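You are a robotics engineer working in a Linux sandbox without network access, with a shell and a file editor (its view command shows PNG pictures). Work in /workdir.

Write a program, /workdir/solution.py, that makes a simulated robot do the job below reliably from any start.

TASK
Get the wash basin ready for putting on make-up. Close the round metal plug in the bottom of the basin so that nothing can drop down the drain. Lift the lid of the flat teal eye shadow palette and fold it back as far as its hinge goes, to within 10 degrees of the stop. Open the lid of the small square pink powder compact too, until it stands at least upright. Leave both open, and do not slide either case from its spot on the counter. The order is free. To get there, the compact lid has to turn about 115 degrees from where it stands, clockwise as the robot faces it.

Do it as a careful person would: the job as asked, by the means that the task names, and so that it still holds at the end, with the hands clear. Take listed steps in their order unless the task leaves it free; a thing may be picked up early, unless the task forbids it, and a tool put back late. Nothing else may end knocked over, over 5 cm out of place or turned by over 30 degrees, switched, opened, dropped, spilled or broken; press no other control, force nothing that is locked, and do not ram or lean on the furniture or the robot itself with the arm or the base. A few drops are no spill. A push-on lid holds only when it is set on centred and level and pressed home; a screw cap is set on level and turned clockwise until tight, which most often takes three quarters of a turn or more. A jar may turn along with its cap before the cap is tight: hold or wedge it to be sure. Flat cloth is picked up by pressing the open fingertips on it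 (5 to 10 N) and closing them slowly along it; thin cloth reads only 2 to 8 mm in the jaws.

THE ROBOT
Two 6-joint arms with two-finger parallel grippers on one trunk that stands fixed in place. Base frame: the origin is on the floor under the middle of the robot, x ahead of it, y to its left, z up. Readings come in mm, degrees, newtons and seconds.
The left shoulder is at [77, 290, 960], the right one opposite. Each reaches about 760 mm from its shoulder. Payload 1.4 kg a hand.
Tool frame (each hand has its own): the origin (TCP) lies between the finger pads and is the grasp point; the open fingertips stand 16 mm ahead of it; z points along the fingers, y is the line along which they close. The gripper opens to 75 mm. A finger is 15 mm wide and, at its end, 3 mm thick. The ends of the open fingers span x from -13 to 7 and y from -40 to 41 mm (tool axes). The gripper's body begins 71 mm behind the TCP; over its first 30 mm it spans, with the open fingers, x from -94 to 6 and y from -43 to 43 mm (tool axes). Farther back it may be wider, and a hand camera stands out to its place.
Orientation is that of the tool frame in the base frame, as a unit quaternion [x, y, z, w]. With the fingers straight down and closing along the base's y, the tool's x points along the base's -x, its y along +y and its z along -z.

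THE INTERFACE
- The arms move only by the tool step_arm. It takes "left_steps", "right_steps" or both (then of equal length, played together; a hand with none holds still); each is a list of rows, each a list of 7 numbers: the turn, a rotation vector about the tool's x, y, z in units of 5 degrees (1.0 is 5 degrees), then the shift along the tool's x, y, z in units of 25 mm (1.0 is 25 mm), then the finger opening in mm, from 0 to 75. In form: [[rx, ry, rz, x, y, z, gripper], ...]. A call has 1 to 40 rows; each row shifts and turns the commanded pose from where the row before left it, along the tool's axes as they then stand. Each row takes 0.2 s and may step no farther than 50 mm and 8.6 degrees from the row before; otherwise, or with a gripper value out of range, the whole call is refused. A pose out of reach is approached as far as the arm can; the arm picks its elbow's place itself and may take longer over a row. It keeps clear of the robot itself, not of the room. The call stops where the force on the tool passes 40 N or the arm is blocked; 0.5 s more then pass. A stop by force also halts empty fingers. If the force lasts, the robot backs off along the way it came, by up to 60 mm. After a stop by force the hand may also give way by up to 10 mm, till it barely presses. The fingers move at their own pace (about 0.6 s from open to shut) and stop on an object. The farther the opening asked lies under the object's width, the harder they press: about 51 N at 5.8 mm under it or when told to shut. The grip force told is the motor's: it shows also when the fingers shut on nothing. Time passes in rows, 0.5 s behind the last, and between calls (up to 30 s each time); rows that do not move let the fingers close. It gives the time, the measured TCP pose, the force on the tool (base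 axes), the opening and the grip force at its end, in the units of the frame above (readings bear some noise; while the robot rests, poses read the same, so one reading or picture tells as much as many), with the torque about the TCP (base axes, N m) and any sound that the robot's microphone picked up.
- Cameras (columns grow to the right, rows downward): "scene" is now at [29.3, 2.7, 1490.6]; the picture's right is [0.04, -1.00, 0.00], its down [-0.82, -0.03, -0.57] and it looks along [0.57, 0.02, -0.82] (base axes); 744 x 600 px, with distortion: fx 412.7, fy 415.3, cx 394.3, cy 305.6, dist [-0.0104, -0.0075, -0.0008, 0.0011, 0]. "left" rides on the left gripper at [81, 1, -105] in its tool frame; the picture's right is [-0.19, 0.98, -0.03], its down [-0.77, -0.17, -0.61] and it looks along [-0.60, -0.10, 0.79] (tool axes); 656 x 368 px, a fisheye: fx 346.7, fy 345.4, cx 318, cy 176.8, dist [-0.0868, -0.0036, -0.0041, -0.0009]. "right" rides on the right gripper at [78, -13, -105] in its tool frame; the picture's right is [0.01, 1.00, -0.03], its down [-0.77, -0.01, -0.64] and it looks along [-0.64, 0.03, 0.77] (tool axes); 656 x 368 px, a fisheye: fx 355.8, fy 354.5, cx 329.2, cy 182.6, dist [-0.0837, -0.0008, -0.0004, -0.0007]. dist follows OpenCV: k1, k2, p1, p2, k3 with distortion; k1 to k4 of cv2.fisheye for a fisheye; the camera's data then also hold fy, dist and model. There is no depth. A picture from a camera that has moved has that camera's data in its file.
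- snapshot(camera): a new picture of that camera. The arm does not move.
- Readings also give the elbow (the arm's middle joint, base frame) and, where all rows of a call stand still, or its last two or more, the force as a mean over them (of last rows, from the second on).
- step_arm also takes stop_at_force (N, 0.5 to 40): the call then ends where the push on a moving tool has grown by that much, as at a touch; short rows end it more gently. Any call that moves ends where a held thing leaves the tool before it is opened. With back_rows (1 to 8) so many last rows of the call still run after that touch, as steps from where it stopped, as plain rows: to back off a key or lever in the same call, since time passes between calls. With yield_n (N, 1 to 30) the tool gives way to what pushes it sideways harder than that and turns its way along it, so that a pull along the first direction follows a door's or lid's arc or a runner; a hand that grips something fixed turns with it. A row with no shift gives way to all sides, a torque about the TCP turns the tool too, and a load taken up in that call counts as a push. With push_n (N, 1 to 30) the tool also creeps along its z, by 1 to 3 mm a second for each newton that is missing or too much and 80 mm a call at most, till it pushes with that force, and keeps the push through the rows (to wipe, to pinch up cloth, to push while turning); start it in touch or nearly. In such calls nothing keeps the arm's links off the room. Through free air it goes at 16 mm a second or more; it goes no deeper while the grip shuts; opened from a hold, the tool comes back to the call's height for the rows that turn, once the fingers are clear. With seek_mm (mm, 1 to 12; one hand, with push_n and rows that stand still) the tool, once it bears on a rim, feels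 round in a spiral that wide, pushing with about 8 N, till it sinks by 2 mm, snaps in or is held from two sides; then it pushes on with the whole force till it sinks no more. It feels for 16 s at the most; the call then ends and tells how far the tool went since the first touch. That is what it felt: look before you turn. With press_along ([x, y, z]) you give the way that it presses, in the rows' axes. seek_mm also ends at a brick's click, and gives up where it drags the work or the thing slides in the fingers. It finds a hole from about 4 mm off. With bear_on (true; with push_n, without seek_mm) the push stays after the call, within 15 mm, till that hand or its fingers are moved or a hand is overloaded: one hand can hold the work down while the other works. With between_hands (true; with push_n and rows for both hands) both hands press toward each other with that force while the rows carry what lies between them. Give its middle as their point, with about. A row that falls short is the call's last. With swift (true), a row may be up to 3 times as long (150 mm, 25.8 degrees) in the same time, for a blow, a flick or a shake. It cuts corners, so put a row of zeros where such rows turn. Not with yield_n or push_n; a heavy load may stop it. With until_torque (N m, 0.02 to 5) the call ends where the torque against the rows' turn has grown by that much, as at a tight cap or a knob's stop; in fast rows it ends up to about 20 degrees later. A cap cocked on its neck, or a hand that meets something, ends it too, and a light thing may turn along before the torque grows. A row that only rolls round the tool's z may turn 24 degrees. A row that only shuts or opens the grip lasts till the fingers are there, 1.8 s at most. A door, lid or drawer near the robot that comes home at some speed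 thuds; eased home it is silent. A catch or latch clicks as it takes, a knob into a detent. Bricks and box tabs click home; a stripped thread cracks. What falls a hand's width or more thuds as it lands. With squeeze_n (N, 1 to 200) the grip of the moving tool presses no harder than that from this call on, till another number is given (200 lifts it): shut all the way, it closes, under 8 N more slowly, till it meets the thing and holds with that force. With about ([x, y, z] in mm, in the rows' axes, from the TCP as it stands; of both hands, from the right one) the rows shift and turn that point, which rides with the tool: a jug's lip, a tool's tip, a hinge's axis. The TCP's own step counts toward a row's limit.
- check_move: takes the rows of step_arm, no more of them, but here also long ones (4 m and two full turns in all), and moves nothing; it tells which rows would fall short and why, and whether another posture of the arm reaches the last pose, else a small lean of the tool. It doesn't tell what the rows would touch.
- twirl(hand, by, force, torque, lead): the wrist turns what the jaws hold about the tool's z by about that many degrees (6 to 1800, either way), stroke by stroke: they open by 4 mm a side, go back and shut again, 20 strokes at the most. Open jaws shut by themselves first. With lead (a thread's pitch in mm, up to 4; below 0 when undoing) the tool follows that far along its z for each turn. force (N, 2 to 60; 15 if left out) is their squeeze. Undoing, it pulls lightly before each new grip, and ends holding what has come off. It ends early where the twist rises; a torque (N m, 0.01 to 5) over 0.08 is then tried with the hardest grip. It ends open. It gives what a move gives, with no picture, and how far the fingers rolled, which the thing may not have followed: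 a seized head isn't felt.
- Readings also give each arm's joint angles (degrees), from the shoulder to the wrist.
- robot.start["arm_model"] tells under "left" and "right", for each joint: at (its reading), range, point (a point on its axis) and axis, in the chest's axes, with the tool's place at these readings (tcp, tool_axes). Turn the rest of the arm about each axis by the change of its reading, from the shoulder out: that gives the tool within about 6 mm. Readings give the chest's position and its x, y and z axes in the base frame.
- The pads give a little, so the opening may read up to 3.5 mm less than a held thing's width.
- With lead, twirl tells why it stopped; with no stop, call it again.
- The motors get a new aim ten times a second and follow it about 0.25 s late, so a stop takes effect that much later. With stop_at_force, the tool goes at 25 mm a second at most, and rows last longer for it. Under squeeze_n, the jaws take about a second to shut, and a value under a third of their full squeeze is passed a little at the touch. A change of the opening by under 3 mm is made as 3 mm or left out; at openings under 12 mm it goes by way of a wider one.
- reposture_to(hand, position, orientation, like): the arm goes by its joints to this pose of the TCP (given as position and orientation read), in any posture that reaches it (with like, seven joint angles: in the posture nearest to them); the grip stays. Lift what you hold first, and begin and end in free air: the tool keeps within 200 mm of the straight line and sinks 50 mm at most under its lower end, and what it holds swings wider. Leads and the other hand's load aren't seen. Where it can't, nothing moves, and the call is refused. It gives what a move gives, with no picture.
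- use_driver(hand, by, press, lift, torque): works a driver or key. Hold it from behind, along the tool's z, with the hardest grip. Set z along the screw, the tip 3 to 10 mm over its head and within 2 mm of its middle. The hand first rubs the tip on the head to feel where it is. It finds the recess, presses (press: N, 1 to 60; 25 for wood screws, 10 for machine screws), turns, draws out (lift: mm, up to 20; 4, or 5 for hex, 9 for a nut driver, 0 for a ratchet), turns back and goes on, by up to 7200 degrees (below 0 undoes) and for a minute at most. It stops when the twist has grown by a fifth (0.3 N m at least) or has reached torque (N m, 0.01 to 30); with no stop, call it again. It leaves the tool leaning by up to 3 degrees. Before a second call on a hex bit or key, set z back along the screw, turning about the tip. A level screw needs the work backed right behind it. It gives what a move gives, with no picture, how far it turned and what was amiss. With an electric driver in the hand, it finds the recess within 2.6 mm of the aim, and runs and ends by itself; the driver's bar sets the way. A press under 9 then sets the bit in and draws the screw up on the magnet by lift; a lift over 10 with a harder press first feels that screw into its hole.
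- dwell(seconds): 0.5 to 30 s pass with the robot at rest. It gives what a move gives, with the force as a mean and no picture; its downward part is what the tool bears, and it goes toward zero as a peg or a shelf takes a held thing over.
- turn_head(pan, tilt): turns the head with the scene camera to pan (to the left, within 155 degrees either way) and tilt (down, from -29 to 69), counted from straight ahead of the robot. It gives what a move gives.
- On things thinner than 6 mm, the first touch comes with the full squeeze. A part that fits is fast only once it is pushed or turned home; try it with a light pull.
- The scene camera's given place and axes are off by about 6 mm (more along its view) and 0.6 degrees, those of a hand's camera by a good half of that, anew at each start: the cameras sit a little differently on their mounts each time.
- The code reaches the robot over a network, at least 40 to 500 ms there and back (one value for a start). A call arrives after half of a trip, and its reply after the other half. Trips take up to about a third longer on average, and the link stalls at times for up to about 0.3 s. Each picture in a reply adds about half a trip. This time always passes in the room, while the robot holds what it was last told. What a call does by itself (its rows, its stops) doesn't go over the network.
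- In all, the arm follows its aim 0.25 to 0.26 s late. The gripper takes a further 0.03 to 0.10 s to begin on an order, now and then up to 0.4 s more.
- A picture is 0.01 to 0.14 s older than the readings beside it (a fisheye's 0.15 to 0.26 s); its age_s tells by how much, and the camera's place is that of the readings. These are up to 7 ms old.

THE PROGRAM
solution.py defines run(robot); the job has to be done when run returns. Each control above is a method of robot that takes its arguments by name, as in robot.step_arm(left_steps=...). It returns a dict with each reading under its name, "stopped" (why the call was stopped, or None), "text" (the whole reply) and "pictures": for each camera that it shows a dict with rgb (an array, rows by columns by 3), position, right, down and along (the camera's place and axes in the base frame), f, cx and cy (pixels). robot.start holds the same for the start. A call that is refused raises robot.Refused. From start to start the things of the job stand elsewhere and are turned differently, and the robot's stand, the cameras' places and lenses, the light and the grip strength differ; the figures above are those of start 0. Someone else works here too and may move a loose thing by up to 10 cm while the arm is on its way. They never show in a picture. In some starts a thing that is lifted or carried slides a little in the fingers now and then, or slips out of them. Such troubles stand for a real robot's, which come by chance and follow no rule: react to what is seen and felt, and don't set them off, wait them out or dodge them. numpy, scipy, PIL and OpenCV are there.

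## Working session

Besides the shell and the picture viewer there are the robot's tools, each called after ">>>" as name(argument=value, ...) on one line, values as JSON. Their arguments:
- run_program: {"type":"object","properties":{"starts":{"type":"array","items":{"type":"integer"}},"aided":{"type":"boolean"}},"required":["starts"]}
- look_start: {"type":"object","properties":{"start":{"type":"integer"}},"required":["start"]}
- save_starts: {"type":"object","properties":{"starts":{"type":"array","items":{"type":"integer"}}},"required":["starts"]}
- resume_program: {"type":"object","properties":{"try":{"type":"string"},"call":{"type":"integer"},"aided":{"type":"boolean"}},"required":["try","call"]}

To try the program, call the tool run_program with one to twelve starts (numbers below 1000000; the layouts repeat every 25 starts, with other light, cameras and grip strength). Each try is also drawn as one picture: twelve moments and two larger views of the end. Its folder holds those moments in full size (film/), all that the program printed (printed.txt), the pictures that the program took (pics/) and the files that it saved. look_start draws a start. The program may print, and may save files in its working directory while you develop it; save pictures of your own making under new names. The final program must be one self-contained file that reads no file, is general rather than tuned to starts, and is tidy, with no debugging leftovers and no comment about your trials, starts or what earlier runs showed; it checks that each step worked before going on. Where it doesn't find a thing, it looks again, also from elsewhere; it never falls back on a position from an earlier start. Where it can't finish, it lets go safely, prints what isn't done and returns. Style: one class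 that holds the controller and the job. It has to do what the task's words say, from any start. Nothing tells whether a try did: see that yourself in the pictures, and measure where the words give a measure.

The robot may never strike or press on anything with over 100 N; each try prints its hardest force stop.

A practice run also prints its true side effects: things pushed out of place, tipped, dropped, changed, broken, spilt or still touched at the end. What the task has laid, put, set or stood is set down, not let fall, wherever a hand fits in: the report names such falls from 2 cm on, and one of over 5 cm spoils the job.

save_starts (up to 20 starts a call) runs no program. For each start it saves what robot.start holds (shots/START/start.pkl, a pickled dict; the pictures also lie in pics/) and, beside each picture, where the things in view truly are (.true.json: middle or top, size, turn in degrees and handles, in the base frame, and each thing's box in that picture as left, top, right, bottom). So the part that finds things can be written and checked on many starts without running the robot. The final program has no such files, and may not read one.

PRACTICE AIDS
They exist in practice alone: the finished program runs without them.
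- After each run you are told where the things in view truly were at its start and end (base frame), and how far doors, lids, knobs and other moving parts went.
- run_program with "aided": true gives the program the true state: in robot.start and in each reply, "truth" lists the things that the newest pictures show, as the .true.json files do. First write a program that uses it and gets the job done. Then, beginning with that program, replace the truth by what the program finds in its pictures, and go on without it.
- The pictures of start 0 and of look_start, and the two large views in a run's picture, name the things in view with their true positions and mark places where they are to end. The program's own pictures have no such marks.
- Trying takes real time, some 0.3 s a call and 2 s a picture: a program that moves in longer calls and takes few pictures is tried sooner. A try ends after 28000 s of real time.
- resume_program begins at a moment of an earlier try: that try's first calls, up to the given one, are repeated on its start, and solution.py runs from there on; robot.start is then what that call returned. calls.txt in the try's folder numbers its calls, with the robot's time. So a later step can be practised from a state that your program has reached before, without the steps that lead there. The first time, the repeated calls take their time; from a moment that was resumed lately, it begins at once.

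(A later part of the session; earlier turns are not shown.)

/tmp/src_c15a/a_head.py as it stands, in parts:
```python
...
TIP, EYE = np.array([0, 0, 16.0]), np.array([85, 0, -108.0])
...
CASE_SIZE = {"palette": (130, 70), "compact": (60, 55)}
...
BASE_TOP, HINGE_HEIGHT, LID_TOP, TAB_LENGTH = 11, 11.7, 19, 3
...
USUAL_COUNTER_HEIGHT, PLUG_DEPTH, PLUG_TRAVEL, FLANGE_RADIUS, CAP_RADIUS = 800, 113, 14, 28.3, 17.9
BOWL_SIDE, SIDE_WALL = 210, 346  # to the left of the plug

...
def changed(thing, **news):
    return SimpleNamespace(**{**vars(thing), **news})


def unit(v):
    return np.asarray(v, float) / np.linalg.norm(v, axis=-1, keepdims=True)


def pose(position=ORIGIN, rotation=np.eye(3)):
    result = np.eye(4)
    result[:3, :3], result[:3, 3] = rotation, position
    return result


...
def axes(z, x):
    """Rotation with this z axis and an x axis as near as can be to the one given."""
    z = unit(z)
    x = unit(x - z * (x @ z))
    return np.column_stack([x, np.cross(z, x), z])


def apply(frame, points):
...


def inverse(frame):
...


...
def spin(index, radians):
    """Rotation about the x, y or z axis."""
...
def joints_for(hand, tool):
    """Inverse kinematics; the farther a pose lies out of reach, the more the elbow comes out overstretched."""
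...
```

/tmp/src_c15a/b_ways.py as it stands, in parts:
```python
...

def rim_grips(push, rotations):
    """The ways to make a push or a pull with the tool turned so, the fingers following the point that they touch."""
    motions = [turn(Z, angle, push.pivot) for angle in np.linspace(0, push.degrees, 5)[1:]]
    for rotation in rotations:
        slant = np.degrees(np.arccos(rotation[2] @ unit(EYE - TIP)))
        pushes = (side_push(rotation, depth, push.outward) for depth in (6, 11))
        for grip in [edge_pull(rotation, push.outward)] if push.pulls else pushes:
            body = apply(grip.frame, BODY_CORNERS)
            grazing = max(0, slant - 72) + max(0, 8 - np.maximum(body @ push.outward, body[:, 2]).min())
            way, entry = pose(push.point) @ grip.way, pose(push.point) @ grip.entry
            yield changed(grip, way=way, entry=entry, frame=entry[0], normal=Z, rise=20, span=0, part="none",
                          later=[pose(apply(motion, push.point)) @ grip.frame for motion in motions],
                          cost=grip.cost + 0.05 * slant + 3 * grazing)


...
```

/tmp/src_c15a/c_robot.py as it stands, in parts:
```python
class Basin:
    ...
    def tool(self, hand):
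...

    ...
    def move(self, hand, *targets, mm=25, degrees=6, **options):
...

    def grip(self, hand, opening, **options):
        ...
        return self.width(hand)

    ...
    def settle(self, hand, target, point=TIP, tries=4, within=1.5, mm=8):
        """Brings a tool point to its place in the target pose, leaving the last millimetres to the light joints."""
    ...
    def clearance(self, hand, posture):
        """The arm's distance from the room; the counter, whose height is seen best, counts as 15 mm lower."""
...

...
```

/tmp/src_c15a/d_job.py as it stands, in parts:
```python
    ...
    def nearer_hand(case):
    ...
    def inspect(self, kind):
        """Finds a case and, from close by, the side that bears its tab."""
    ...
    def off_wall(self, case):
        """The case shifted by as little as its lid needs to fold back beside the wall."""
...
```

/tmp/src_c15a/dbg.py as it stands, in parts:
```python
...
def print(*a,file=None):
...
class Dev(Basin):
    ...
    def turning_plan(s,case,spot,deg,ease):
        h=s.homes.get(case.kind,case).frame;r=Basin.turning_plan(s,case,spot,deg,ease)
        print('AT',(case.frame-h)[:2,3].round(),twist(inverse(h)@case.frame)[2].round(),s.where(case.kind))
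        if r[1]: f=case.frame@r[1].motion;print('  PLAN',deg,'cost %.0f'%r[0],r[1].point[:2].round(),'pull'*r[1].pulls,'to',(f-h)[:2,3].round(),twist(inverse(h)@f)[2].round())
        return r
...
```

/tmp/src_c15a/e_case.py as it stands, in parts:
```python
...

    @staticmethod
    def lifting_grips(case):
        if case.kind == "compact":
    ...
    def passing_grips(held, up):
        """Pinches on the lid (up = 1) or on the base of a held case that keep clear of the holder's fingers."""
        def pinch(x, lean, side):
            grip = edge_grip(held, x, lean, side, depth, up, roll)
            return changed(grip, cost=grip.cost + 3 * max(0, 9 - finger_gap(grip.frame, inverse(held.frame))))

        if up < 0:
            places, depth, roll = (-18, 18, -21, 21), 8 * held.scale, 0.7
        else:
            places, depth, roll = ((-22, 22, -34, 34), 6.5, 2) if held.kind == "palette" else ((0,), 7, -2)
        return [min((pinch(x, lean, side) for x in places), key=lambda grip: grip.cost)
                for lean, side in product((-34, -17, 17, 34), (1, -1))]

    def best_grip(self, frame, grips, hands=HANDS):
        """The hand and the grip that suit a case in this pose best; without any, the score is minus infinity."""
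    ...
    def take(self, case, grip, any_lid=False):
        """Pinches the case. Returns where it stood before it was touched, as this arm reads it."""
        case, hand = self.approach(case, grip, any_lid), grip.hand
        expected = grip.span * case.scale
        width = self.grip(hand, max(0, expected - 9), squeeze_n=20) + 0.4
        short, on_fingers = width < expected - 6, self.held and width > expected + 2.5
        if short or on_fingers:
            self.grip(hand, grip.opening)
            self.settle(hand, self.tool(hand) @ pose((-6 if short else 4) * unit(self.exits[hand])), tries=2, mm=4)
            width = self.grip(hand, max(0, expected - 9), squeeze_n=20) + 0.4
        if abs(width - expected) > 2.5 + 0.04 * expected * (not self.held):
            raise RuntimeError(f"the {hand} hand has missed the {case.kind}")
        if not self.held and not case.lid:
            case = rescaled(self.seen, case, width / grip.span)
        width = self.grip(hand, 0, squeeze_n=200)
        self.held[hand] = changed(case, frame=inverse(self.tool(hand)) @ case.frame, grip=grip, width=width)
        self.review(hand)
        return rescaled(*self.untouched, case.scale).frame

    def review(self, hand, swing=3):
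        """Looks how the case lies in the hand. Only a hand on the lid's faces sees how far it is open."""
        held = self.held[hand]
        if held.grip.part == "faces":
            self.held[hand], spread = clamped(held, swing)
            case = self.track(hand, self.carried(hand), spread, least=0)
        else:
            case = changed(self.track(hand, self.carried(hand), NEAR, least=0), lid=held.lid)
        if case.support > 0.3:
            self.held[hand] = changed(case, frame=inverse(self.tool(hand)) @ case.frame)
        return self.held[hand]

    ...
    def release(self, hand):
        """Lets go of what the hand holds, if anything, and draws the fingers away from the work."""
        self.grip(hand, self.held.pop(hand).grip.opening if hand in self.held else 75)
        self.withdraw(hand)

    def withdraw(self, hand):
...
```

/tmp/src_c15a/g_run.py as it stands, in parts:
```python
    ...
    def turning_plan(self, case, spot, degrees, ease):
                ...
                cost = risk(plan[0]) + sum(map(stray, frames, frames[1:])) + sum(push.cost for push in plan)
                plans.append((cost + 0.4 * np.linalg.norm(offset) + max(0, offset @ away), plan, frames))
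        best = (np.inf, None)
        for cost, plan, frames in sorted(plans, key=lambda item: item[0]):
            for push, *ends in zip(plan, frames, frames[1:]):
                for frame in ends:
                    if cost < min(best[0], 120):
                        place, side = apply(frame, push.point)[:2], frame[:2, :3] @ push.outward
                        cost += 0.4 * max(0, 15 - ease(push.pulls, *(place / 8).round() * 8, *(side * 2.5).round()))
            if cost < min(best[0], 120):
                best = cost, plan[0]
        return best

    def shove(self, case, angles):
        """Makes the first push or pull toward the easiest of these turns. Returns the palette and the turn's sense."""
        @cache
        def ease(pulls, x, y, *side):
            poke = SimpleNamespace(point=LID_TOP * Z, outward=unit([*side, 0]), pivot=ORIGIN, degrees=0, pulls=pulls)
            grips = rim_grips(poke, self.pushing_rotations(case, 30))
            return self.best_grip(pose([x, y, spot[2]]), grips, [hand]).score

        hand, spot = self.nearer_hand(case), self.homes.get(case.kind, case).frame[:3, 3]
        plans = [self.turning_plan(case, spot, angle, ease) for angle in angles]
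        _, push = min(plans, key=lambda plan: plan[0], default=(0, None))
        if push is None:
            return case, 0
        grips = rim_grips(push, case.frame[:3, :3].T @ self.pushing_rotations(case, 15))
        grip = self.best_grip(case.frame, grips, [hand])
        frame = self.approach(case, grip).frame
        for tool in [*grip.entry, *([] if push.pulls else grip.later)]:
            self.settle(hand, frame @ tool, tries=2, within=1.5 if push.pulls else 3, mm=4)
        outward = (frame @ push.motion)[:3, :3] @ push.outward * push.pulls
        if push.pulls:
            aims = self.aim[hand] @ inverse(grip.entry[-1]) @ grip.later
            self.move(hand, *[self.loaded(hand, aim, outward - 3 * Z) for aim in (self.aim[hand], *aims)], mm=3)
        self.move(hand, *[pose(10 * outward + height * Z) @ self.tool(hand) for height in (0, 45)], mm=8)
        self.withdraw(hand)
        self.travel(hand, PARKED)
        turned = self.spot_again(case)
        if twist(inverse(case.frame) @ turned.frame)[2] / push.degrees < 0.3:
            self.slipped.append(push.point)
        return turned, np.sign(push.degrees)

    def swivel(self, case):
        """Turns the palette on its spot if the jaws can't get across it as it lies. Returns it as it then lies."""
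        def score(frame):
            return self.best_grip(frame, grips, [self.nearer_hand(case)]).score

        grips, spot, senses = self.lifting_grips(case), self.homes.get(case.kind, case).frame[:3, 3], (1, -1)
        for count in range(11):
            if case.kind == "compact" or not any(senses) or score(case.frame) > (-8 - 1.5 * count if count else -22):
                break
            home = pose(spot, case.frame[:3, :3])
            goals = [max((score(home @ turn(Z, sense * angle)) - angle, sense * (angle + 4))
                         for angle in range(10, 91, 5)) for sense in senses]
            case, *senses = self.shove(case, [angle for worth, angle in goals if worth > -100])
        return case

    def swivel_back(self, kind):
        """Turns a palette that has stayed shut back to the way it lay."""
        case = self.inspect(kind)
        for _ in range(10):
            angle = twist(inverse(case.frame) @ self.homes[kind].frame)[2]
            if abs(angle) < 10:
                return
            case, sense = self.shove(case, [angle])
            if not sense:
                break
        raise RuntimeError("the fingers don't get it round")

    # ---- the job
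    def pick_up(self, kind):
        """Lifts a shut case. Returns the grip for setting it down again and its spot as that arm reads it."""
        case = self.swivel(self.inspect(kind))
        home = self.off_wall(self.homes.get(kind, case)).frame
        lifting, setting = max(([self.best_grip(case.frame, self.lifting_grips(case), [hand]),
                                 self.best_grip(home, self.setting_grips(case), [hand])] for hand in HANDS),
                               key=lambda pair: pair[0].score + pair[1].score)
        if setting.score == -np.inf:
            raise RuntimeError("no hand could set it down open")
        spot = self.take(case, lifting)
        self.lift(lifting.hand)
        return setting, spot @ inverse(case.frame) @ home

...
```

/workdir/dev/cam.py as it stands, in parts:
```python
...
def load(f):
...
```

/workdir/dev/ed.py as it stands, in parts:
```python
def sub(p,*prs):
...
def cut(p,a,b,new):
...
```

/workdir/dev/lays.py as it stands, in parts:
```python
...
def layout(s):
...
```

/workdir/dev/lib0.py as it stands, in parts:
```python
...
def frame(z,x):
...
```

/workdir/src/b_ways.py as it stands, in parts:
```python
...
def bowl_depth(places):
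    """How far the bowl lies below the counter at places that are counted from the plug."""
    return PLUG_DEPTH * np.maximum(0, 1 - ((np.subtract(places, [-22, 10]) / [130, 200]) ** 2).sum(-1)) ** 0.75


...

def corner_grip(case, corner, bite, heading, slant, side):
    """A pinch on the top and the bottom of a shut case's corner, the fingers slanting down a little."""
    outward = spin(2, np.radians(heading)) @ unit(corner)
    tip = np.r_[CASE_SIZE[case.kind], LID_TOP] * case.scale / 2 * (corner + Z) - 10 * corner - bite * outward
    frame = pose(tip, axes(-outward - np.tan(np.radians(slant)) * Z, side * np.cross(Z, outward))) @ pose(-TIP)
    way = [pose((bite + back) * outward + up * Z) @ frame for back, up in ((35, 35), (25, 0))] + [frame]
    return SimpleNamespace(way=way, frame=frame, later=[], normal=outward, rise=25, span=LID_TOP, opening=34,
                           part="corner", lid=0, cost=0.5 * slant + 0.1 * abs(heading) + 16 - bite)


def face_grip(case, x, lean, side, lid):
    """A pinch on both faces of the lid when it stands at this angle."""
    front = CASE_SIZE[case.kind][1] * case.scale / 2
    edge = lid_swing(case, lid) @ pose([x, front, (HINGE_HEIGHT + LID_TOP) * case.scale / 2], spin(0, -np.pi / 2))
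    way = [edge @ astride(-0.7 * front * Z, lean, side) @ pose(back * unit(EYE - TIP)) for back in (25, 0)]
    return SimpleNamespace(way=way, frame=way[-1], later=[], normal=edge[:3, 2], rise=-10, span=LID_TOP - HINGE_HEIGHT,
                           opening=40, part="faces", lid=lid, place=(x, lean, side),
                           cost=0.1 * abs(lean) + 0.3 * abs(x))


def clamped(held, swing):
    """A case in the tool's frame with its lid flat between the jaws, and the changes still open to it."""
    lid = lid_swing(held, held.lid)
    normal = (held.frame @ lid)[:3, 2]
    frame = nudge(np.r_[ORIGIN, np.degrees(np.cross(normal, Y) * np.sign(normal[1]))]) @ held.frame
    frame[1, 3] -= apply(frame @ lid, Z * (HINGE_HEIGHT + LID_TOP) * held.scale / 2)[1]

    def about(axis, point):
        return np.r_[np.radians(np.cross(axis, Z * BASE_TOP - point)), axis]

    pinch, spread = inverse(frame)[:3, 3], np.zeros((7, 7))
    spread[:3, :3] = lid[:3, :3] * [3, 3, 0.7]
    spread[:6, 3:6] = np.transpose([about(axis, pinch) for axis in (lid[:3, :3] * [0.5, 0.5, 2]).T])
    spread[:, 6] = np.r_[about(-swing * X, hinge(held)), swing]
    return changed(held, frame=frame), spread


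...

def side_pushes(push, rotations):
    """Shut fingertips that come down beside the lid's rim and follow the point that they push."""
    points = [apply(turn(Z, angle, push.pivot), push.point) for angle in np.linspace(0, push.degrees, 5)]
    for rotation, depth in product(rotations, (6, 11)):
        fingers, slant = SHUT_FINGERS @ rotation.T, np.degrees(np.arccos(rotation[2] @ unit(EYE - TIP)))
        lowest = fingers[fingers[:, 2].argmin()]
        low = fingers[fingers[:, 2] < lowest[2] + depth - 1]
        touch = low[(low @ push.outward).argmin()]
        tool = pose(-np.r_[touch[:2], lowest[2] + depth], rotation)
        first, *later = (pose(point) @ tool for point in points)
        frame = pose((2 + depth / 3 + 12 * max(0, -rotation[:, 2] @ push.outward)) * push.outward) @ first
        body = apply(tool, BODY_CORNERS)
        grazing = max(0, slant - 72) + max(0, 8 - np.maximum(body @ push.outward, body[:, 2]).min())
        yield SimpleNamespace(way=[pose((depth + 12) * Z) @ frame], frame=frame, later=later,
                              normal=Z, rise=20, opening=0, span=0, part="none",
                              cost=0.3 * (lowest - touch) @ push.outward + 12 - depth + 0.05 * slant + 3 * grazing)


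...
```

```bash
cd /workdir && python - <<'E'
exec(open('dev/ed.py').read())
sub('src/g_run.py',
'ease(push.pulls, *(place / 8).round() * 8,','ease(*(place / 8).round() * 8,',
'first push or pull toward','first push toward',
'def ease(pulls, x, y, *side):','def ease(x, y, *side):',
', degrees=0, pulls=pulls)',', degrees=0)',
'rim_grips(','side_pushes(')
cut('src/g_run.py','        for tool in [*grip.entry','        self.withdraw(hand)','''        for tool in (grip.frame, *grip.later):
            self.settle(hand, frame @ tool, tries=2, within=3, mm=4)
        self.move(hand, *[pose(height * Z) @ self.tool(hand) for height in (0, 45)], mm=8)
''')
sub('src/e_case.py','''    @staticmethod
    def lid_places''','''    def corner_grips(self, case):
        """Pinches on a corner that hangs far enough over the bowl for a finger to get under it."""
        corners = np.array(list(product((-1, 1), (-1, 1), [0])))
        ways = product(corners, (3, 7, 11, 15), range(-60, 61, 10), (4, 8, 12, 16), (1, -1))
        grips = [corner_grip(case, *way) for way in ways]
        tips = apply(inverse(self.room) @ case.frame, [apply(grip.frame, TIP) for grip in grips])
        inside = 200 * (1 - np.linalg.norm((tips[:, :2] - BOWL_MIDDLE) / BOWL_RIM, axis=1))
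        return [changed(grip, cost=grip.cost + 2 * max(0, 15 - gap)) for grip, gap in zip(grips, inside) if gap > 0]

    @staticmethod
    def lid_places''')
sub('src/a_head.py','BOWL_SIDE, SIDE_WALL','BOWL_MIDDLE, BOWL_RIM = np.array([[-22, 10], [155, 225]])  # from the plug; the half axes\nBOWL_SIDE, SIDE_WALL')
sub('src/b_ways.py','''    """How far the bowl lies below the counter at places that are counted from the plug."""
    return PLUG_DEPTH * np.maximum(0, 1 - ((np.subtract(places, [-22, 10]) / [130, 200]) ** 2).sum(-1)) ** 0.75''',
'''    """How far at the least the bowl lies below the counter at places that are counted from the plug."""
    return PLUG_DEPTH * np.maximum(0, 1 - (((places - BOWL_MIDDLE) / (BOWL_RIM - 25)) ** 2).sum(-1)) ** 0.75''')
sub('src/dbg.py',",'pull'*r[1].pulls","")
E
cat > dev/o16.py <<'E'
# o16 : corner pinches for every layout, true and as seen
exec(open('/workdir/dev/lays.py').read())
import time
for s in map(int,sys.argv[1:]):
    b,(c,_)=layout(s);cases=[('true',b.room,c)]
    for d in sorted(glob.glob('runs/09[2-9]_*')+glob.glob('runs/1*_*')):
        if int(d.split('start')[1])%25==s:
            try: L=pickle.load(open(d+'/log.pkl','rb'));st=pickle.loads(list(L['marks'].values())[-1][1]);k=d.split('start')[1]
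            except Exception: continue
            if 'palette' in st['homes'] and k not in [x[0] for x in cases]: cases.append((k,st['room'],st['homes']['palette']))
    for n,b.room,c in cases:
        t=time.time();g=b.best_grip(c.frame,b.corner_grips(c));t=time.time()-t;e=b.best_grip(c.frame,b.lifting_grips(c)).score
        if g.score==-np.inf: print(s,n,'k%.3f edge %.0f'%(c.scale,e));continue
        p=apply(inverse(b.room)@c.frame@g.frame,TIP);q=joints_for(g.hand,c.frame@g.frame)
        print(s,n,'k%.3f edge %.0f corner %.0f cost %.0f gap %.0f clear %.0f'%(c.scale,e,g.score,g.cost,200*(1-np.linalg.norm((p[:2]-BOWL_MIDDLE)/BOWL_RIM)),b.clearance(g.hand,q)),g.hand,(np.abs(apply(g.frame,TIP))[:2]-np.multiply([65,35],c.scale)).round(),(g.frame[:3,2]*100).round(),q.round(),'%.1fs'%t)
E
python dev/o16.py 5 18 24 3 23 0 11 16 4
```

```text
5 true k1.023 edge -inf corner 14 cost 11 gap 15 clear 39 left [-16. -24.] [ 41. -87. -28.] [ 26.  81.  50. -20. 131. -76.] 0.3s
5 105 k1.043 edge -inf corner 1 cost 18 gap 14 clear 29 left [-13. -21.] [ 25. -93. -28.] [ 22.  78.  56. -26. 119. -81.] 0.3s
5 130 k1.044 edge -inf corner 1 cost 23 gap 17 clear 37 left [-11. -13.] [ 41. -87. -28.] [ 26.  81.  49. -19. 131. -76.] 0.3s
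5 30 k1.015 edge -inf corner 6 cost 13 gap 15 clear 28 left [-14. -24.] [ 25. -93. -28.] [ 26.  77.  58. -27. 121. -80.] 0.3s
18 true k1.054 edge -inf corner -15 cost 40 gap 8 clear 38 left [ -9. -13.] [ 25.  93. -28.] [ 23.  70.  72. -37.  96. -88.] 0.2s
18 118 k1.055 edge -inf corner -18 cost 43 gap 7 clear 37 left [ -9. -13.] [ 25.  93. -28.] [ 23.  71.  74. -39.  96. -88.] 0.2s
24 true k0.977 edge -inf corner -2 cost 27 gap 16 clear 38 left [ -9. -13.] [ 25.  93. -28.] [ 22.  78.  55. -27. 112. -83.] 0.2s
24 124 k0.994 edge -inf corner -4 cost 29 gap 14 clear 37 left [ -9. -13.] [ 25.  93. -28.] [ 22.  79.  56. -27. 113. -83.] 0.2s
3 true k1.008 edge -inf
3 103 k1.017 edge -inf corner -115 cost 33 gap 9 clear 8 right [-12. -12.] [ 68. -68. -28.] [ 34.  89.  35. -16.  71.  84.] 0.4s
23 true k1.077 edge -inf corner -3 cost 10 gap 26 clear 23 left [-19. -22.] [ 55. -79. -28.] [ 24.  77.  49.  16. 159. -40.] 0.3s
23 123 k1.069 edge -inf corner 8 cost 10 gap 36 clear 37 left [-19. -22.] [ 55. -79. -28.] [ 25.  76.  52.  14. 160. -39.] 0.3s
0 true k0.992 edge -1 corner 12 cost 13 gap 15 clear 38 right [-25. -11.] [ 96.   8. -28.] [ 24.  81.  53. -27.  82.  88.] 0.2s
0 100 k1.008 edge -13 corner 9 cost 15 gap 23 clear 37 right [-24.  -6.] [ 93. -25. -28.] [ 29.  82.  50. -25. 105.  94.] 0.2s
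11 true k0.962 edge -inf
11 111 k0.992 edge -inf
16 true k1.000 edge -14
16 116 k1.021 edge -44
4 true k1.069 edge 6
4 104 k1.080 edge -15
4 129 k1.067 edge 3
```

```bash
cd /workdir && python - <<'E'
exec(open('dev/ed.py').read())
cut('src/b_ways.py','def corner_grip','def face_grip','''def corner_grip(case, corner, bite, heading, slant, side):
    """A pinch on the top and the bottom of a shut case's corner, the fingers slanting down a little."""
    outward, fall = spin(2, np.radians(heading)) @ unit(corner), np.tan(np.radians(slant))
    rotation = axes(-outward - fall * Z, side * np.cross(Z, outward))
    under = (np.r_[CASE_SIZE[case.kind], 0] * case.scale / 2 - 10) * corner - bite * outward
    under[2] = -6 - (10 + bite) * fall
    frame = pose(under, rotation) @ pose(21 * np.sign(rotation[2, 1]) * Y - TIP)
    way = [pose((bite + back) * outward + up * Z) @ frame for back, up in ((45, 35), (35, 0))] + [frame]
    return SimpleNamespace(way=way, frame=frame, later=[], normal=outward, rise=25, span=LID_TOP, opening=42,
                           part="corner", lid=0, under=under, cost=0.5 * slant + 0.1 * abs(heading) + 16 - bite)


''')
sub('src/b_ways.py',
'"""A case in the tool\'s frame with its lid flat between the jaws, and the changes still open to it."""','"""A case in the tool\'s frame with its lid flat against a jaw, and the changes still open to it."""',
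'apply(frame @ lid, Z * (HINGE_HEIGHT + LID_TOP) * held.scale / 2)[1]','apply(frame @ lid, Z * (LID_TOP - held.grip.span / 2) * held.scale)[1]')
sub('src/e_case.py','(3, 7, 11, 15)','(0, 4, 8, 12, 16)','[apply(grip.frame, TIP) for grip in grips]','[grip.under for grip in grips]',
'''        expected = grip.span * case.scale
''','''        expected = grip.span * case.scale
        if grip.part == "corner":  # the case lies flat between the jaws only once it is free to tilt
            self.grip(hand, 0, squeeze_n=20)
            before = self.tool(hand)
            self.move(hand, pose(30 * Z) @ self.aim[hand], mm=5)
            case = changed(case, frame=self.tool(hand) @ inverse(before) @ case.frame)
''',
'if not self.held and not case.lid:\n','if not self.held and grip.part == "lid":\n',
'''        if held.grip.part == "faces":
            self.held[hand], spread = clamped(held, swing)''','''        if held.grip.part in ("faces", "corner"):
            self.held[hand], spread = clamped(held, swing * (held.lid > 0))''')
sub('src/g_run.py','''        case = self.swivel(self.inspect(kind))
        home = self.off_wall(self.homes.get(kind, case)).frame
        lifting, setting = max(([self.best_grip(case.frame, self.lifting_grips(case), [hand]),''','''        case = self.inspect(kind)
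        grips = self.lifting_grips(case)
        if kind == "palette" and self.best_grip(case.frame, grips, [self.nearer_hand(case)]).score < -22:
            corners = self.corner_grips(case)
            if self.tries_left and self.best_grip(case.frame, corners, [self.nearer_hand(case)]).score > -40:
                grips = corners
            else:
                case = self.swivel(case)
        home = self.off_wall(self.homes.get(kind, case)).frame
        lifting, setting = max(([self.best_grip(case.frame, grips, [hand]),''',
'''"""Turns the palette on its spot if the jaws can't get across it as it lies. Returns it as it then lies."""''','''"""Turns the palette on its spot until the jaws can get across it. Returns it as it then lies."""''',
'''            if case.kind == "compact" or not any(senses) or score(case.frame) > (-8 - 1.5 * count if count else -22):''','''            if not any(senses) or score(case.frame) > -8 - 1.5 * count:''')
E
grep -n "bowl_depth" src/*.py; cat dev/j8.py; python dev/o16.py 5 18 24 23; src/mk j8
```

```text
src/b_ways.py:5:def bowl_depth(places):
src/c_robot.py:178:        p[:, 2] += bowl_depth(p[:, :2])
src/g_run.py:178:        bowl = [apply(self.room, [-22, y, 15 - bowl_depth([-22, y])]) for y in (0, -70, -110, -140)]
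def job(b):
    b.survey()
    b.attempt("palette", b.open_case, "palette")
5 true k1.023 edge -inf corner 10 cost 14 gap 13 clear 37 left [-18. -26.] [ 41. -87. -28.] [ 26.  82.  48. -19. 130. -76.] 0.3s
5 105 k1.043 edge -inf corner -1 cost 19 gap 12 clear 28 left [-14. -23.] [ 25. -93. -28.] [ 22.  79.  55. -26. 119. -81.] 0.3s
5 130 k1.044 edge -inf corner -3 cost 22 gap 12 clear 37 left [-14. -19.] [ 41. -87. -28.] [ 25.  83.  45. -17. 130. -76.] 0.4s
5 30 k1.015 edge -inf corner 2 cost 13 gap 11 clear 24 left [-16. -31.] [ 25. -93. -28.] [ 25.  80.  55. -25. 121. -80.] 0.3s
18 true k1.054 edge -inf corner -13 cost 38 gap 6 clear 37 left [ -9. -16.] [ 25.  93. -28.] [ 23.  71.  71. -36.  96. -88.] 0.3s
18 118 k1.055 edge -inf corner -16 cost 41 gap 4 clear 38 left [ -9. -16.] [ 25.  93. -28.] [ 23.  71.  73. -38.  96. -88.] 0.3s
24 true k0.977 edge -inf corner -1 cost 26 gap 11 clear 39 left [ -7. -19.] [ 25.  93. -28.] [ 22.  80.  51. -24. 112. -83.] 0.3s
24 124 k0.994 edge -inf corner -5 cost 30 gap 9 clear 37 left [ -7. -19.] [ 25.  93. -28.] [ 22.  80.  52. -25. 112. -83.] 0.3s
23 true k1.077 edge -inf corner -5 cost 9 gap 24 clear 20 left [-22. -28.] [ 55. -79. -28.] [ 24.  78.  48.  14. 159. -42.] 0.4s
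23 123 k1.069 edge -inf corner 8 cost 9 gap 33 clear 33 left [-22. -28.] [ 55. -79. -28.] [ 25.  77.  52.  13. 159. -41.] 0.3s
undefined: set() unused: {'time'}
```

```bash
cd /workdir && python - <<'E'
exec(open('dev/ed.py').read())
sub('src/e_case.py','''            places, depth, roll = (-18, 18, -21, 21), 8 * held.scale, 0.7
''','''            places, depth, roll = (-18, 18, -21, 21), 8 * held.scale, 0.7
            places = [x for x in places if held.grip.part != "corner" or x * held.grip.under[0] < 0]
''')
E
src/mk j8
```

```text
undefined: set() unused: {'time'}
```

>>> run_program(starts=[105,118,124,130], aided=true)

```text
start 105: the program ran to its end; ended at 386 s after 202 calls; force stops 0; side effects: none; picture: runs/102_start105/film.png
truly, at the start (base frame, mm): basin stopper middle [613.0, -42.0, 701.0], slid to 14.0 (shut 0.0, open 14.0); compact lid middle [751.0, 192.0, 816.0], turned to -0.0 degrees (shut 0.0, open 115.0); compact lid middle [317.0, -76.0, 814.0], turned to -0.0 degrees (shut 0.0, open 115.0); powder compact middle [318.0, -75.0, 805.0], turned -54.0 degrees; soap pump middle [585.0, -295.0, 973.0], slid to -0.0 (shut 0.0, open 12.0); soap bottle middle [579.0, -300.0, 876.0], turned -169.0 degrees; bath soap box middle [588.0, -319.0, 1056.0], turned -133.0 degrees; small rubber duck middle [626.0, -263.0, 1059.0], turned -163.0 degrees; tip-out tray middle [492.0, 125.0, 666.0], turned to -0.0 degrees (shut 0.0, open 40.0); cold basin tap middle [668.0, -207.0, 847.0], turned to 0.0 degrees (shut 0.0, open 120.0); toothbrush middle [673.0, -258.0, 1131.0], turned -43.0 degrees; drain lift rod middle [718.0, -178.0, 870.0], slid to -0.0 (shut 0.0, open 20.0)
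truly, at the end (base frame, mm): basin stopper middle [613.0, -42.0, 701.0], slid to 14.0 (shut 0.0, open 14.0); compact lid middle [808.0, 156.0, 844.0], turned to 115.0 degrees (shut 0.0, open 115.0); compact lid middle [317.0, -76.0, 814.0], turned to -0.0 degrees (shut 0.0, open 115.0); bathroom light switch middle [640.0, 385.0, 1204.0], turned to 50.0 degrees (shut 0.0, open 50.0); toothbrush middle [673.0, -258.0, 1131.0], turned -43.0 degrees; fan switch middle [678.0, 349.0, 1194.0], turned to -0.0 degrees (shut 0.0, open 50.0); bath soap box middle [588.0, -319.0, 1056.0], turned -133.0 degrees; small rubber duck middle [626.0, -263.0, 1059.0], turned -163.0 degrees; right mirror door middle [549.0, -297.0, 1729.0], slid to 0.0 (shut 0.0, open 225.0)
truly, parts that move: basin stopper slides from 0 (shut) to 14 (open) mm: 14 at the start, 14 to 14 on the way, 14 at the end; compact lid turns from 0 (shut) to 115 (open) degrees: -0 at the start, -0 to -0 on the way, -0 at the end; compact lid turns from 0 (shut) to 115 (open) degrees: -0 at the start, -0 to -0 on the way, -0 at the end; soap pump slides from 0 (shut) to 12 (open) mm: -0 at the start, -0 to -0 on the way, -0 at the end; tip-out tray turns from 0 (shut) to 40 (open) degrees: -0 at the start, -0 to -0 on the way, -0 at the end; cold basin tap turns from 0 (shut) to 120 (open) degrees: 0 at the start, 0 to 0 on the way, 0 at the end; drain lift rod slides from 0 (shut) to 20 (open) mm: -0 at the start, -0 to -0 on the way, -0 at the end; bathroom light switch turns from 0 (shut) to 50 (open) degrees: 50 at the start, 50 to 50 on the way, 50 at the end

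start 118: the program ran to its end; ended at 973 s after 591 calls; force stops 1, the hardest at 40 N; side effects: palette was pushed out of place; picture: runs/102_start118/film.png
truly, at the start (base frame, mm): basin stopper middle [552.0, -23.0, 710.0], slid to 14.0 (shut 0.0, open 14.0); compact lid middle [758.0, 135.0, 825.0], turned to -0.0 degrees (shut 0.0, open 115.0); compact lid middle [314.0, -96.0, 822.0], turned to -0.0 degrees (shut 0.0, open 115.0); soap pump middle [468.0, -222.0, 982.0], slid to -0.0 (shut 0.0, open 12.0); powder compact middle [315.0, -96.0, 813.0], turned -102.0 degrees; soap bottle middle [462.0, -226.0, 885.0], turned -173.0 degrees; bath soap box middle [507.0, -298.0, 1065.0], turned -137.0 degrees; small rubber duck middle [549.0, -244.0, 1068.0], turned -167.0 degrees; cold basin tap middle [595.0, -191.0, 856.0], turned to 0.0 degrees (shut 0.0, open 120.0); toothbrush middle [596.0, -243.0, 1140.0], turned -47.0 degrees; tip-out tray middle [444.0, 152.0, 674.0], turned to -0.0 degrees (shut 0.0, open 40.0); drain lift rod middle [647.0, -166.0, 879.0], slid to -0.0 (shut 0.0, open 20.0); hot basin tap middle [676.0, -117.0, 856.0], turned to 0.0 degrees (shut 0.0, open 120.0); sprayer trigger middle [232.0, -425.0, 694.0], turned to -0.0 degrees (shut 0.0, open 9.0); bidet sprayer middle [263.0, -444.0, 674.0], turned 133.0 degrees
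truly, at the end (base frame, mm): compact lid middle [521.0, -6.0, 724.0], turned to -0.0 degrees (shut 0.0, open 115.0); compact lid middle [314.0, -96.0, 822.0], turned to -0.0 degrees (shut 0.0, open 115.0); toothbrush middle [596.0, -243.0, 1140.0], turned -47.0 degrees; bath soap box middle [507.0, -298.0, 1065.0], turned -137.0 degrees; small rubber duck middle [549.0, -244.0, 1068.0], turned -167.0 degrees; soap pump middle [468.0, -222.0, 982.0], slid to -0.0 (shut 0.0, open 12.0); bathroom light switch middle [611.0, 400.0, 1212.0], turned to 50.0 degrees (shut 0.0, open 50.0); fan switch middle [646.0, 362.0, 1203.0], turned to -0.0 degrees (shut 0.0, open 50.0); right mirror door middle [469.0, -273.0, 1738.0], slid to 0.0 (shut 0.0, open 225.0)
truly, parts that move: basin stopper slides from 0 (shut) to 14 (open) mm: 14 at the start, 12.1 to 14 on the way, 12.1 at the end; compact lid turns from 0 (shut) to 115 (open) degrees: -0 at the start, -0 to -0 on the way, -0 at the end; compact lid turns from 0 (shut) to 115 (open) degrees: -0 at the start, -0 to -0 on the way, -0 at the end; soap pump slides from 0 (shut) to 12 (open) mm: -0 at the start, -0 to -0 on the way, -0 at the end; cold basin tap turns from 0 (shut) to 120 (open) degrees: 0 at the start, 0 to 0 on the way, 0 at the end; tip-out tray turns from 0 (shut) to 40 (open) degrees: -0 at the start, -0 to -0 on the way, -0 at the end; drain lift rod slides from 0 (shut) to 20 (open) mm: -0 at the start, -0 to 2.7 on the way, 2.7 at the end; hot basin tap turns from 0 (shut) to 120 (open) degrees: 0 at the start, 0 to 0 on the way, 0 at the end

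start 124: the program ran to its end; ended at 325 s after 172 calls; force stops 0; side effects: none; picture: runs/102_start124/film.png
truly, at the start (base frame, mm): basin stopper middle [623.0, -31.0, 706.0], slid to 14.0 (shut 0.0, open 14.0); compact lid middle [766.0, 190.0, 820.0], turned to -0.0 degrees (shut 0.0, open 115.0); compact lid middle [371.0, -82.0, 819.0], turned to -0.0 degrees (shut 0.0, open 115.0); powder compact middle [371.0, -82.0, 809.0], turned 7.0 degrees; soap pump middle [565.0, -241.0, 978.0], slid to -0.0 (shut 0.0, open 12.0); soap bottle middle [563.0, -248.0, 880.0], turned -134.0 degrees; tip-out tray middle [490.0, 127.0, 670.0], turned to -0.0 degrees (shut 0.0, open 40.0); bath soap box middle [617.0, -310.0, 1060.0], turned -129.0 degrees; small rubber duck middle [650.0, -251.0, 1064.0], turned -159.0 degrees; bathroom light switch middle [620.0, 396.0, 1208.0], turned to 50.0 degrees (shut 0.0, open 50.0); cold basin tap middle [689.0, -192.0, 852.0], turned to 0.0 degrees (shut 0.0, open 120.0); fan switch middle [661.0, 363.0, 1199.0], turned to -0.0 degrees (shut 0.0, open 50.0); toothbrush middle [697.0, -243.0, 1135.0], turned -39.0 degrees; drain lift rod middle [737.0, -160.0, 875.0], slid to -0.0 (shut 0.0, open 20.0)
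truly, at the end (base frame, mm): basin stopper middle [623.0, -31.0, 706.0], slid to 14.0 (shut 0.0, open 14.0); compact lid middle [720.0, 176.0, 848.0], turned to 115.0 degrees (shut 0.0, open 115.0); compact lid middle [371.0, -82.0, 819.0], turned to -0.0 degrees (shut 0.0, open 115.0); bathroom light switch middle [620.0, 396.0, 1208.0], turned to 50.0 degrees (shut 0.0, open 50.0); fan switch middle [661.0, 363.0, 1199.0], turned to -0.0 degrees (shut 0.0, open 50.0); toothbrush middle [697.0, -243.0, 1135.0], turned -39.0 degrees; bath soap box middle [617.0, -310.0, 1060.0], turned -129.0 degrees; small rubber duck middle [650.0, -251.0, 1064.0], turned -159.0 degrees; soap pump middle [565.0, -241.0, 978.0], slid to -0.0 (shut 0.0, open 12.0)
truly, parts that move: basin stopper slides from 0 (shut) to 14 (open) mm: 14 at the start, 14 to 14 on the way, 14 at the end; compact lid turns from 0 (shut) to 115 (open) degrees: -0 at the start, -0 to -0 on the way, -0 at the end; compact lid turns from 0 (shut) to 115 (open) degrees: -0 at the start, -0 to -0 on the way, -0 at the end; soap pump slides from 0 (shut) to 12 (open) mm: -0 at the start, -0 to -0 on the way, -0 at the end; tip-out tray turns from 0 (shut) to 40 (open) degrees: -0 at the start, -0 to -0 on the way, -0 at the end; bathroom light switch turns from 0 (shut) to 50 (open) degrees: 50 at the start, 50 to 50 on the way, 50 at the end; cold basin tap turns from 0 (shut) to 120 (open) degrees: 0 at the start, 0 to 0 on the way, 0 at the end; fan switch turns from 0 (shut) to 50 (open) degrees: -0 at the start, -0 to -0 on the way, -0 at the end

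start 130: the program ran to its end; ended at 343 s after 207 calls; force stops 0; side effects: none; picture: runs/102_start130/film.png
truly, at the start (base frame, mm): basin stopper middle [613.0, -42.0, 701.0], slid to 14.0 (shut 0.0, open 14.0); compact lid middle [751.0, 192.0, 816.0], turned to -0.0 degrees (shut 0.0, open 115.0); compact lid middle [317.0, -75.0, 814.0], turned to -0.0 degrees (shut 0.0, open 115.0); powder compact middle [318.0, -75.0, 805.0], turned -54.0 degrees; tip-out tray middle [492.0, 125.0, 666.0], turned to -0.0 degrees (shut 0.0, open 40.0); soap pump middle [585.0, -295.0, 973.0], slid to -0.0 (shut 0.0, open 12.0); soap bottle middle [580.0, -300.0, 876.0], turned -169.0 degrees; small rubber duck middle [626.0, -263.0, 1059.0], turned -163.0 degrees; bath soap box middle [588.0, -319.0, 1056.0], turned -133.0 degrees
truly, at the end (base frame, mm): basin stopper middle [613.0, -42.0, 701.0], slid to 14.0 (shut 0.0, open 14.0); compact lid middle [796.0, 158.0, 844.0], turned to 113.5 degrees (shut 0.0, open 115.0); compact lid middle [317.0, -75.0, 814.0], turned to -0.0 degrees (shut 0.0, open 115.0); bathroom light switch middle [640.0, 385.0, 1204.0], turned to 50.0 degrees (shut 0.0, open 50.0); toothbrush middle [673.0, -258.0, 1131.0], turned -43.0 degrees; fan switch middle [678.0, 349.0, 1194.0], turned to -0.0 degrees (shut 0.0, open 50.0); bath soap box middle [588.0, -319.0, 1056.0], turned -133.0 degrees; small rubber duck middle [626.0, -263.0, 1059.0], turned -163.0 degrees; right mirror door middle [549.0, -297.0, 1729.0], slid to 0.0 (shut 0.0, open 225.0)
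truly, parts that move: basin stopper slides from 0 (shut) to 14 (open) mm: 14 at the start, 14 to 14 on the way, 14 at the end; compact lid turns from 0 (shut) to 115 (open) degrees: -0 at the start, -0 to -0 on the way, -0 at the end; compact lid turns from 0 (shut) to 115 (open) degrees: -0 at the start, -0 to -0 on the way, -0 at the end; tip-out tray turns from 0 (shut) to 40 (open) degrees: -0 at the start, -0 to -0 on the way, -0 at the end; soap pump slides from 0 (shut) to 12 (open) mm: -0 at the start, -0 to -0 on the way, -0 at the end; bathroom light switch turns from 0 (shut) to 50 (open) degrees: 50 at the start, 50 to 50 on the way, 50 at the end; fan switch turns from 0 (shut) to 50 (open) degrees: -0 at the start, -0 to -0 on the way, -0 at the end; right mirror door slides from 0 (shut) to 225 (open) mm: 0 at the start, 0 to 0 on the way, 0 at the end
```

```bash
cd /workdir && dev/tr 102; dev/tr 102_start118 all | head -40
```

```text
== runs/102_start105 202 385.9 s step_arm
ROOM [ 3.9 19.   2. ] 0.5
SETTING (0, 10, -1) 45 -58
DOWN palette 45
SEEN palette lid 47 [ 12. -11.] -1.0 true 45 off [ -4. -28.   0.] yaw -1
SPREAD
  WAY [ 0.  12.6 45. ] [ 17.4 -83.2 -52.7] None score -130
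SEEN palette lid 117 [ 19. -12.] -0.0 true 115 off [  2. -29.   0.] yaw -1
Trying again: palette, as it stands off its spot.
SEEN palette lid 117 [ 19. -12.] -0.0 true 115 off [  2. -29.   0.] yaw -1
Trying again: palette, as it stands off its spot.
SEEN palette lid 117 [ 19. -12.] -0.0 true 115 off [  2. -29.   0.] yaw -1
Not done: palette, as it stands off its spot.
== runs/102_start118 591 972.9 s step_arm
ROOM [-4.2 -3.5 -7. ] 0.0
44 TEXT stopped in row 4 (left hand): the force on the tool passed its limit at 40 N (the readings are from after the stop); the commanded pose is now the mea
Trying again: palette, as the left arm is in something's way.
SETTING (0, 0, -1) 130 -3
126 TEXT right hand out of reach, approached as far as the arm can: row 4 (row 4: the arm would meet the other arm; short by 3.0 mm and 0.0 degrees)
Trying again, as the right arm is in something's way.
165 TEXT right hand out of reach, approached as far as the arm can: row 5 (row 5: the arm would meet the other arm; short by 3.0 mm and 1.0 degrees)
Trying again, as the right arm is in something's way.
169 TEXT right hand out of reach, approached as far as the arm can: row 12 (row 12: the arm can't take that pose from this posture; short by 19.0 mm and 4.0 de
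Trying again, as the right fingers don't get round the palette.
Trying again, as the right fingers don't get round the palette.
Trying again, as the right fingers don't get round the palette.
DOWN palette 0
Trying again: palette, as the right fingers don't get round the palette.
Not done: palette, as the palette is nowhere to be seen.
== runs/102_start124 172 324.8 s step_arm
ROOM [-5.3 -3.1 -3. ] 0.4
SETTING (0, 35, -1) 119 17
DOWN palette 119
SEEN palette lid 117 [ 2. -1.] -0.0 true 115 off [ 3. -2.  0.] yaw -1
== runs/102_start130 207 343.3 s step_arm
ROOM [1.1 0.3 2. ] -0.5
SETTING (0, 10, -1) 45 -39
DOWN palette 45
SEEN palette lid 49 [ 2. -8.] 1.0 true 48 off [-15. -26.   0.] yaw 0
SPREAD
  WAY [  0.  -30.2  16.8] [ 17.4 -82.6 -53.6] [  0.  -33.8  52.1] score -74
SEEN palette lid 116 [ 9. -9.] 1.0 true 114 off [ -9. -27.   0.] yaw -1
== runs/102_start118 591 972.9 s step_arm
ROOM [-4.2 -3.5 -7. ] 0.0
MARK plug 17 9.7
MARK palette 17 9.7
20 l sup 0.95 k1.056 L0 [-65.4  53.7  63.8] y [  3 -40  41] 75.0 -0.0
22 l sup 0.94 k1.056 L0 [ 87.9 103.4  99.4] y [  6 -40  41] 75.0 -0.0
TAKE palette left [ 60.1 -21.4  11.3] [ 24.9  92.9 -27.6] score -16.0
26 l sup 0.88 k1.056 L0 [ -78.9 -101.1   65.3] y [ 1 12 56] 75.0 -0.0
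28 l sup 0.88 k1.056 L0 [-60.5 -75.6  57.3] y [ 4 15 55] 42.0 -0.0
30 l sup 0.96 k1.056 L0 [  1.1 -69.9  45.3] y [ 4 16 55] 42.0 -0.0
34 l sup 0.82 k1.056 L0 [ 45.9 -70.4  44.3] y [ 4 17 54] 42.0 -0.0
38 l sup 0.85 k1.056 L0 [ 46.7 -65.   48.8] y [ 5 19 54] 42.0 -0.0
42 l sup 0.88 k1.056 L0 [ 44.3 -57.1  11.6] y [ 5 15 55] 42.0 -0.0
44 TEXT stopped in row 4 (left hand): the force on the tool passed its limit at 40 N (the readings are from after the stop); the commanded pose is now the mea
Trying again: palette, as the left arm is in something's way.
MARK palette 48 77.1
51 l sup 0.89 k1.056 L0 [-78.7  58.6  50.7] y [ -4  41 -40] 75.0 -0.0
53 l sup 0.99 k1.056 L0 [ 75.  100.7 109.4] y [  8 -38  42] 75.0 -0.0
TAKE palette left [ 60.2 -21.4  11.3] [ 24.9  92.9 -27.6] score -14.0
57 l sup 0.89 k1.056 L0 [ -73.1 -101.7   67.9] y [ 0 12 56] 75.0 -0.0
59 l sup 0.89 k1.056 L0 [-53.8 -74.2  53.1] y [ 4 14 55] 42.0 -0.0
62 l sup 0.99 k1.056 L0 [ -0.3 -72.7  50.2] y [ 4 16 55] 42.0 -0.0
66 l sup 0.87 k1.056 L0 [ 45.7 -67.3  47. ] y [ 4 16 55] 42.0 -0.0
69 l sup 0.88 k1.056 L0 [ 45.3 -55.9   8.1] y [ 4 15 55] 42.0 -0.0
73 l sup 0.93 k1.056 L0 [ 59.6 -25.1  11.8] y [ 4 17 54] 42.0 -0.0
77 l sup 0.93 k1.056 L0 [ 60.7 -25.2  11. ] y [ 5 15 55] 42.0 -0.0
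82 l sup 0.57 k1.056 L0 [ 65.6 -22.5  10.6] y [ 1  0 57] 18.3 -0.0
MARK up84 84 148.4
SETTING (0, 0, -1) 130 -3
86 l sup 0.52 k1.056 L0 [ 66.2 -22.7  10.4] y [ 0  0 57] 18.3 -0.0
88 l sup 0.48 k1.056 L0 [ 65.8 -21.9  10.1] y [ 0  0 57] 18.3 -0.0
TAKE palette right [-18.    0.5   5.9] [-55.9   0.   82.9] score 29.0
90 r sup 0.93 k1.056 L0 [-33.6  -7.4 -59.1] y [-13  55 -11] 75.0 -0.0
93 r sup 0.90 k1.056 L0 [ -4.7 -15.7 -47.6] y [  1  56 -12] 75.0 -0.0
95 r sup 0.92 k1.056 L0 [-13.3  -7.4 -35.1] y [  0  56 -12] 75.0 -0.0
99 r sup 0.93 k1.056 L0 [-15.2  -8.1 -29.4] y [  0  56 -13] 74.8 -0.0
101 r sup 0.90 k1.056 L0 [-15.1  -8.  -27.3] y [  0  56 -11] 75.0 -0.0
105 r sup 0.92 k1.056 L0 [-14.3  -6.4 -19.7] y [  0  56 -12] 74.8 -0.0
109 r sup 0.92 k1.056 L0 [-14.6  -7.8 -31.5] y [  1  55 -15] 74.8 -0.0
113 r sup 0.89 k1.056 L0 [-14.8  -8.  -27.2] y [  0  55 -16] 74.7 -0.0
```

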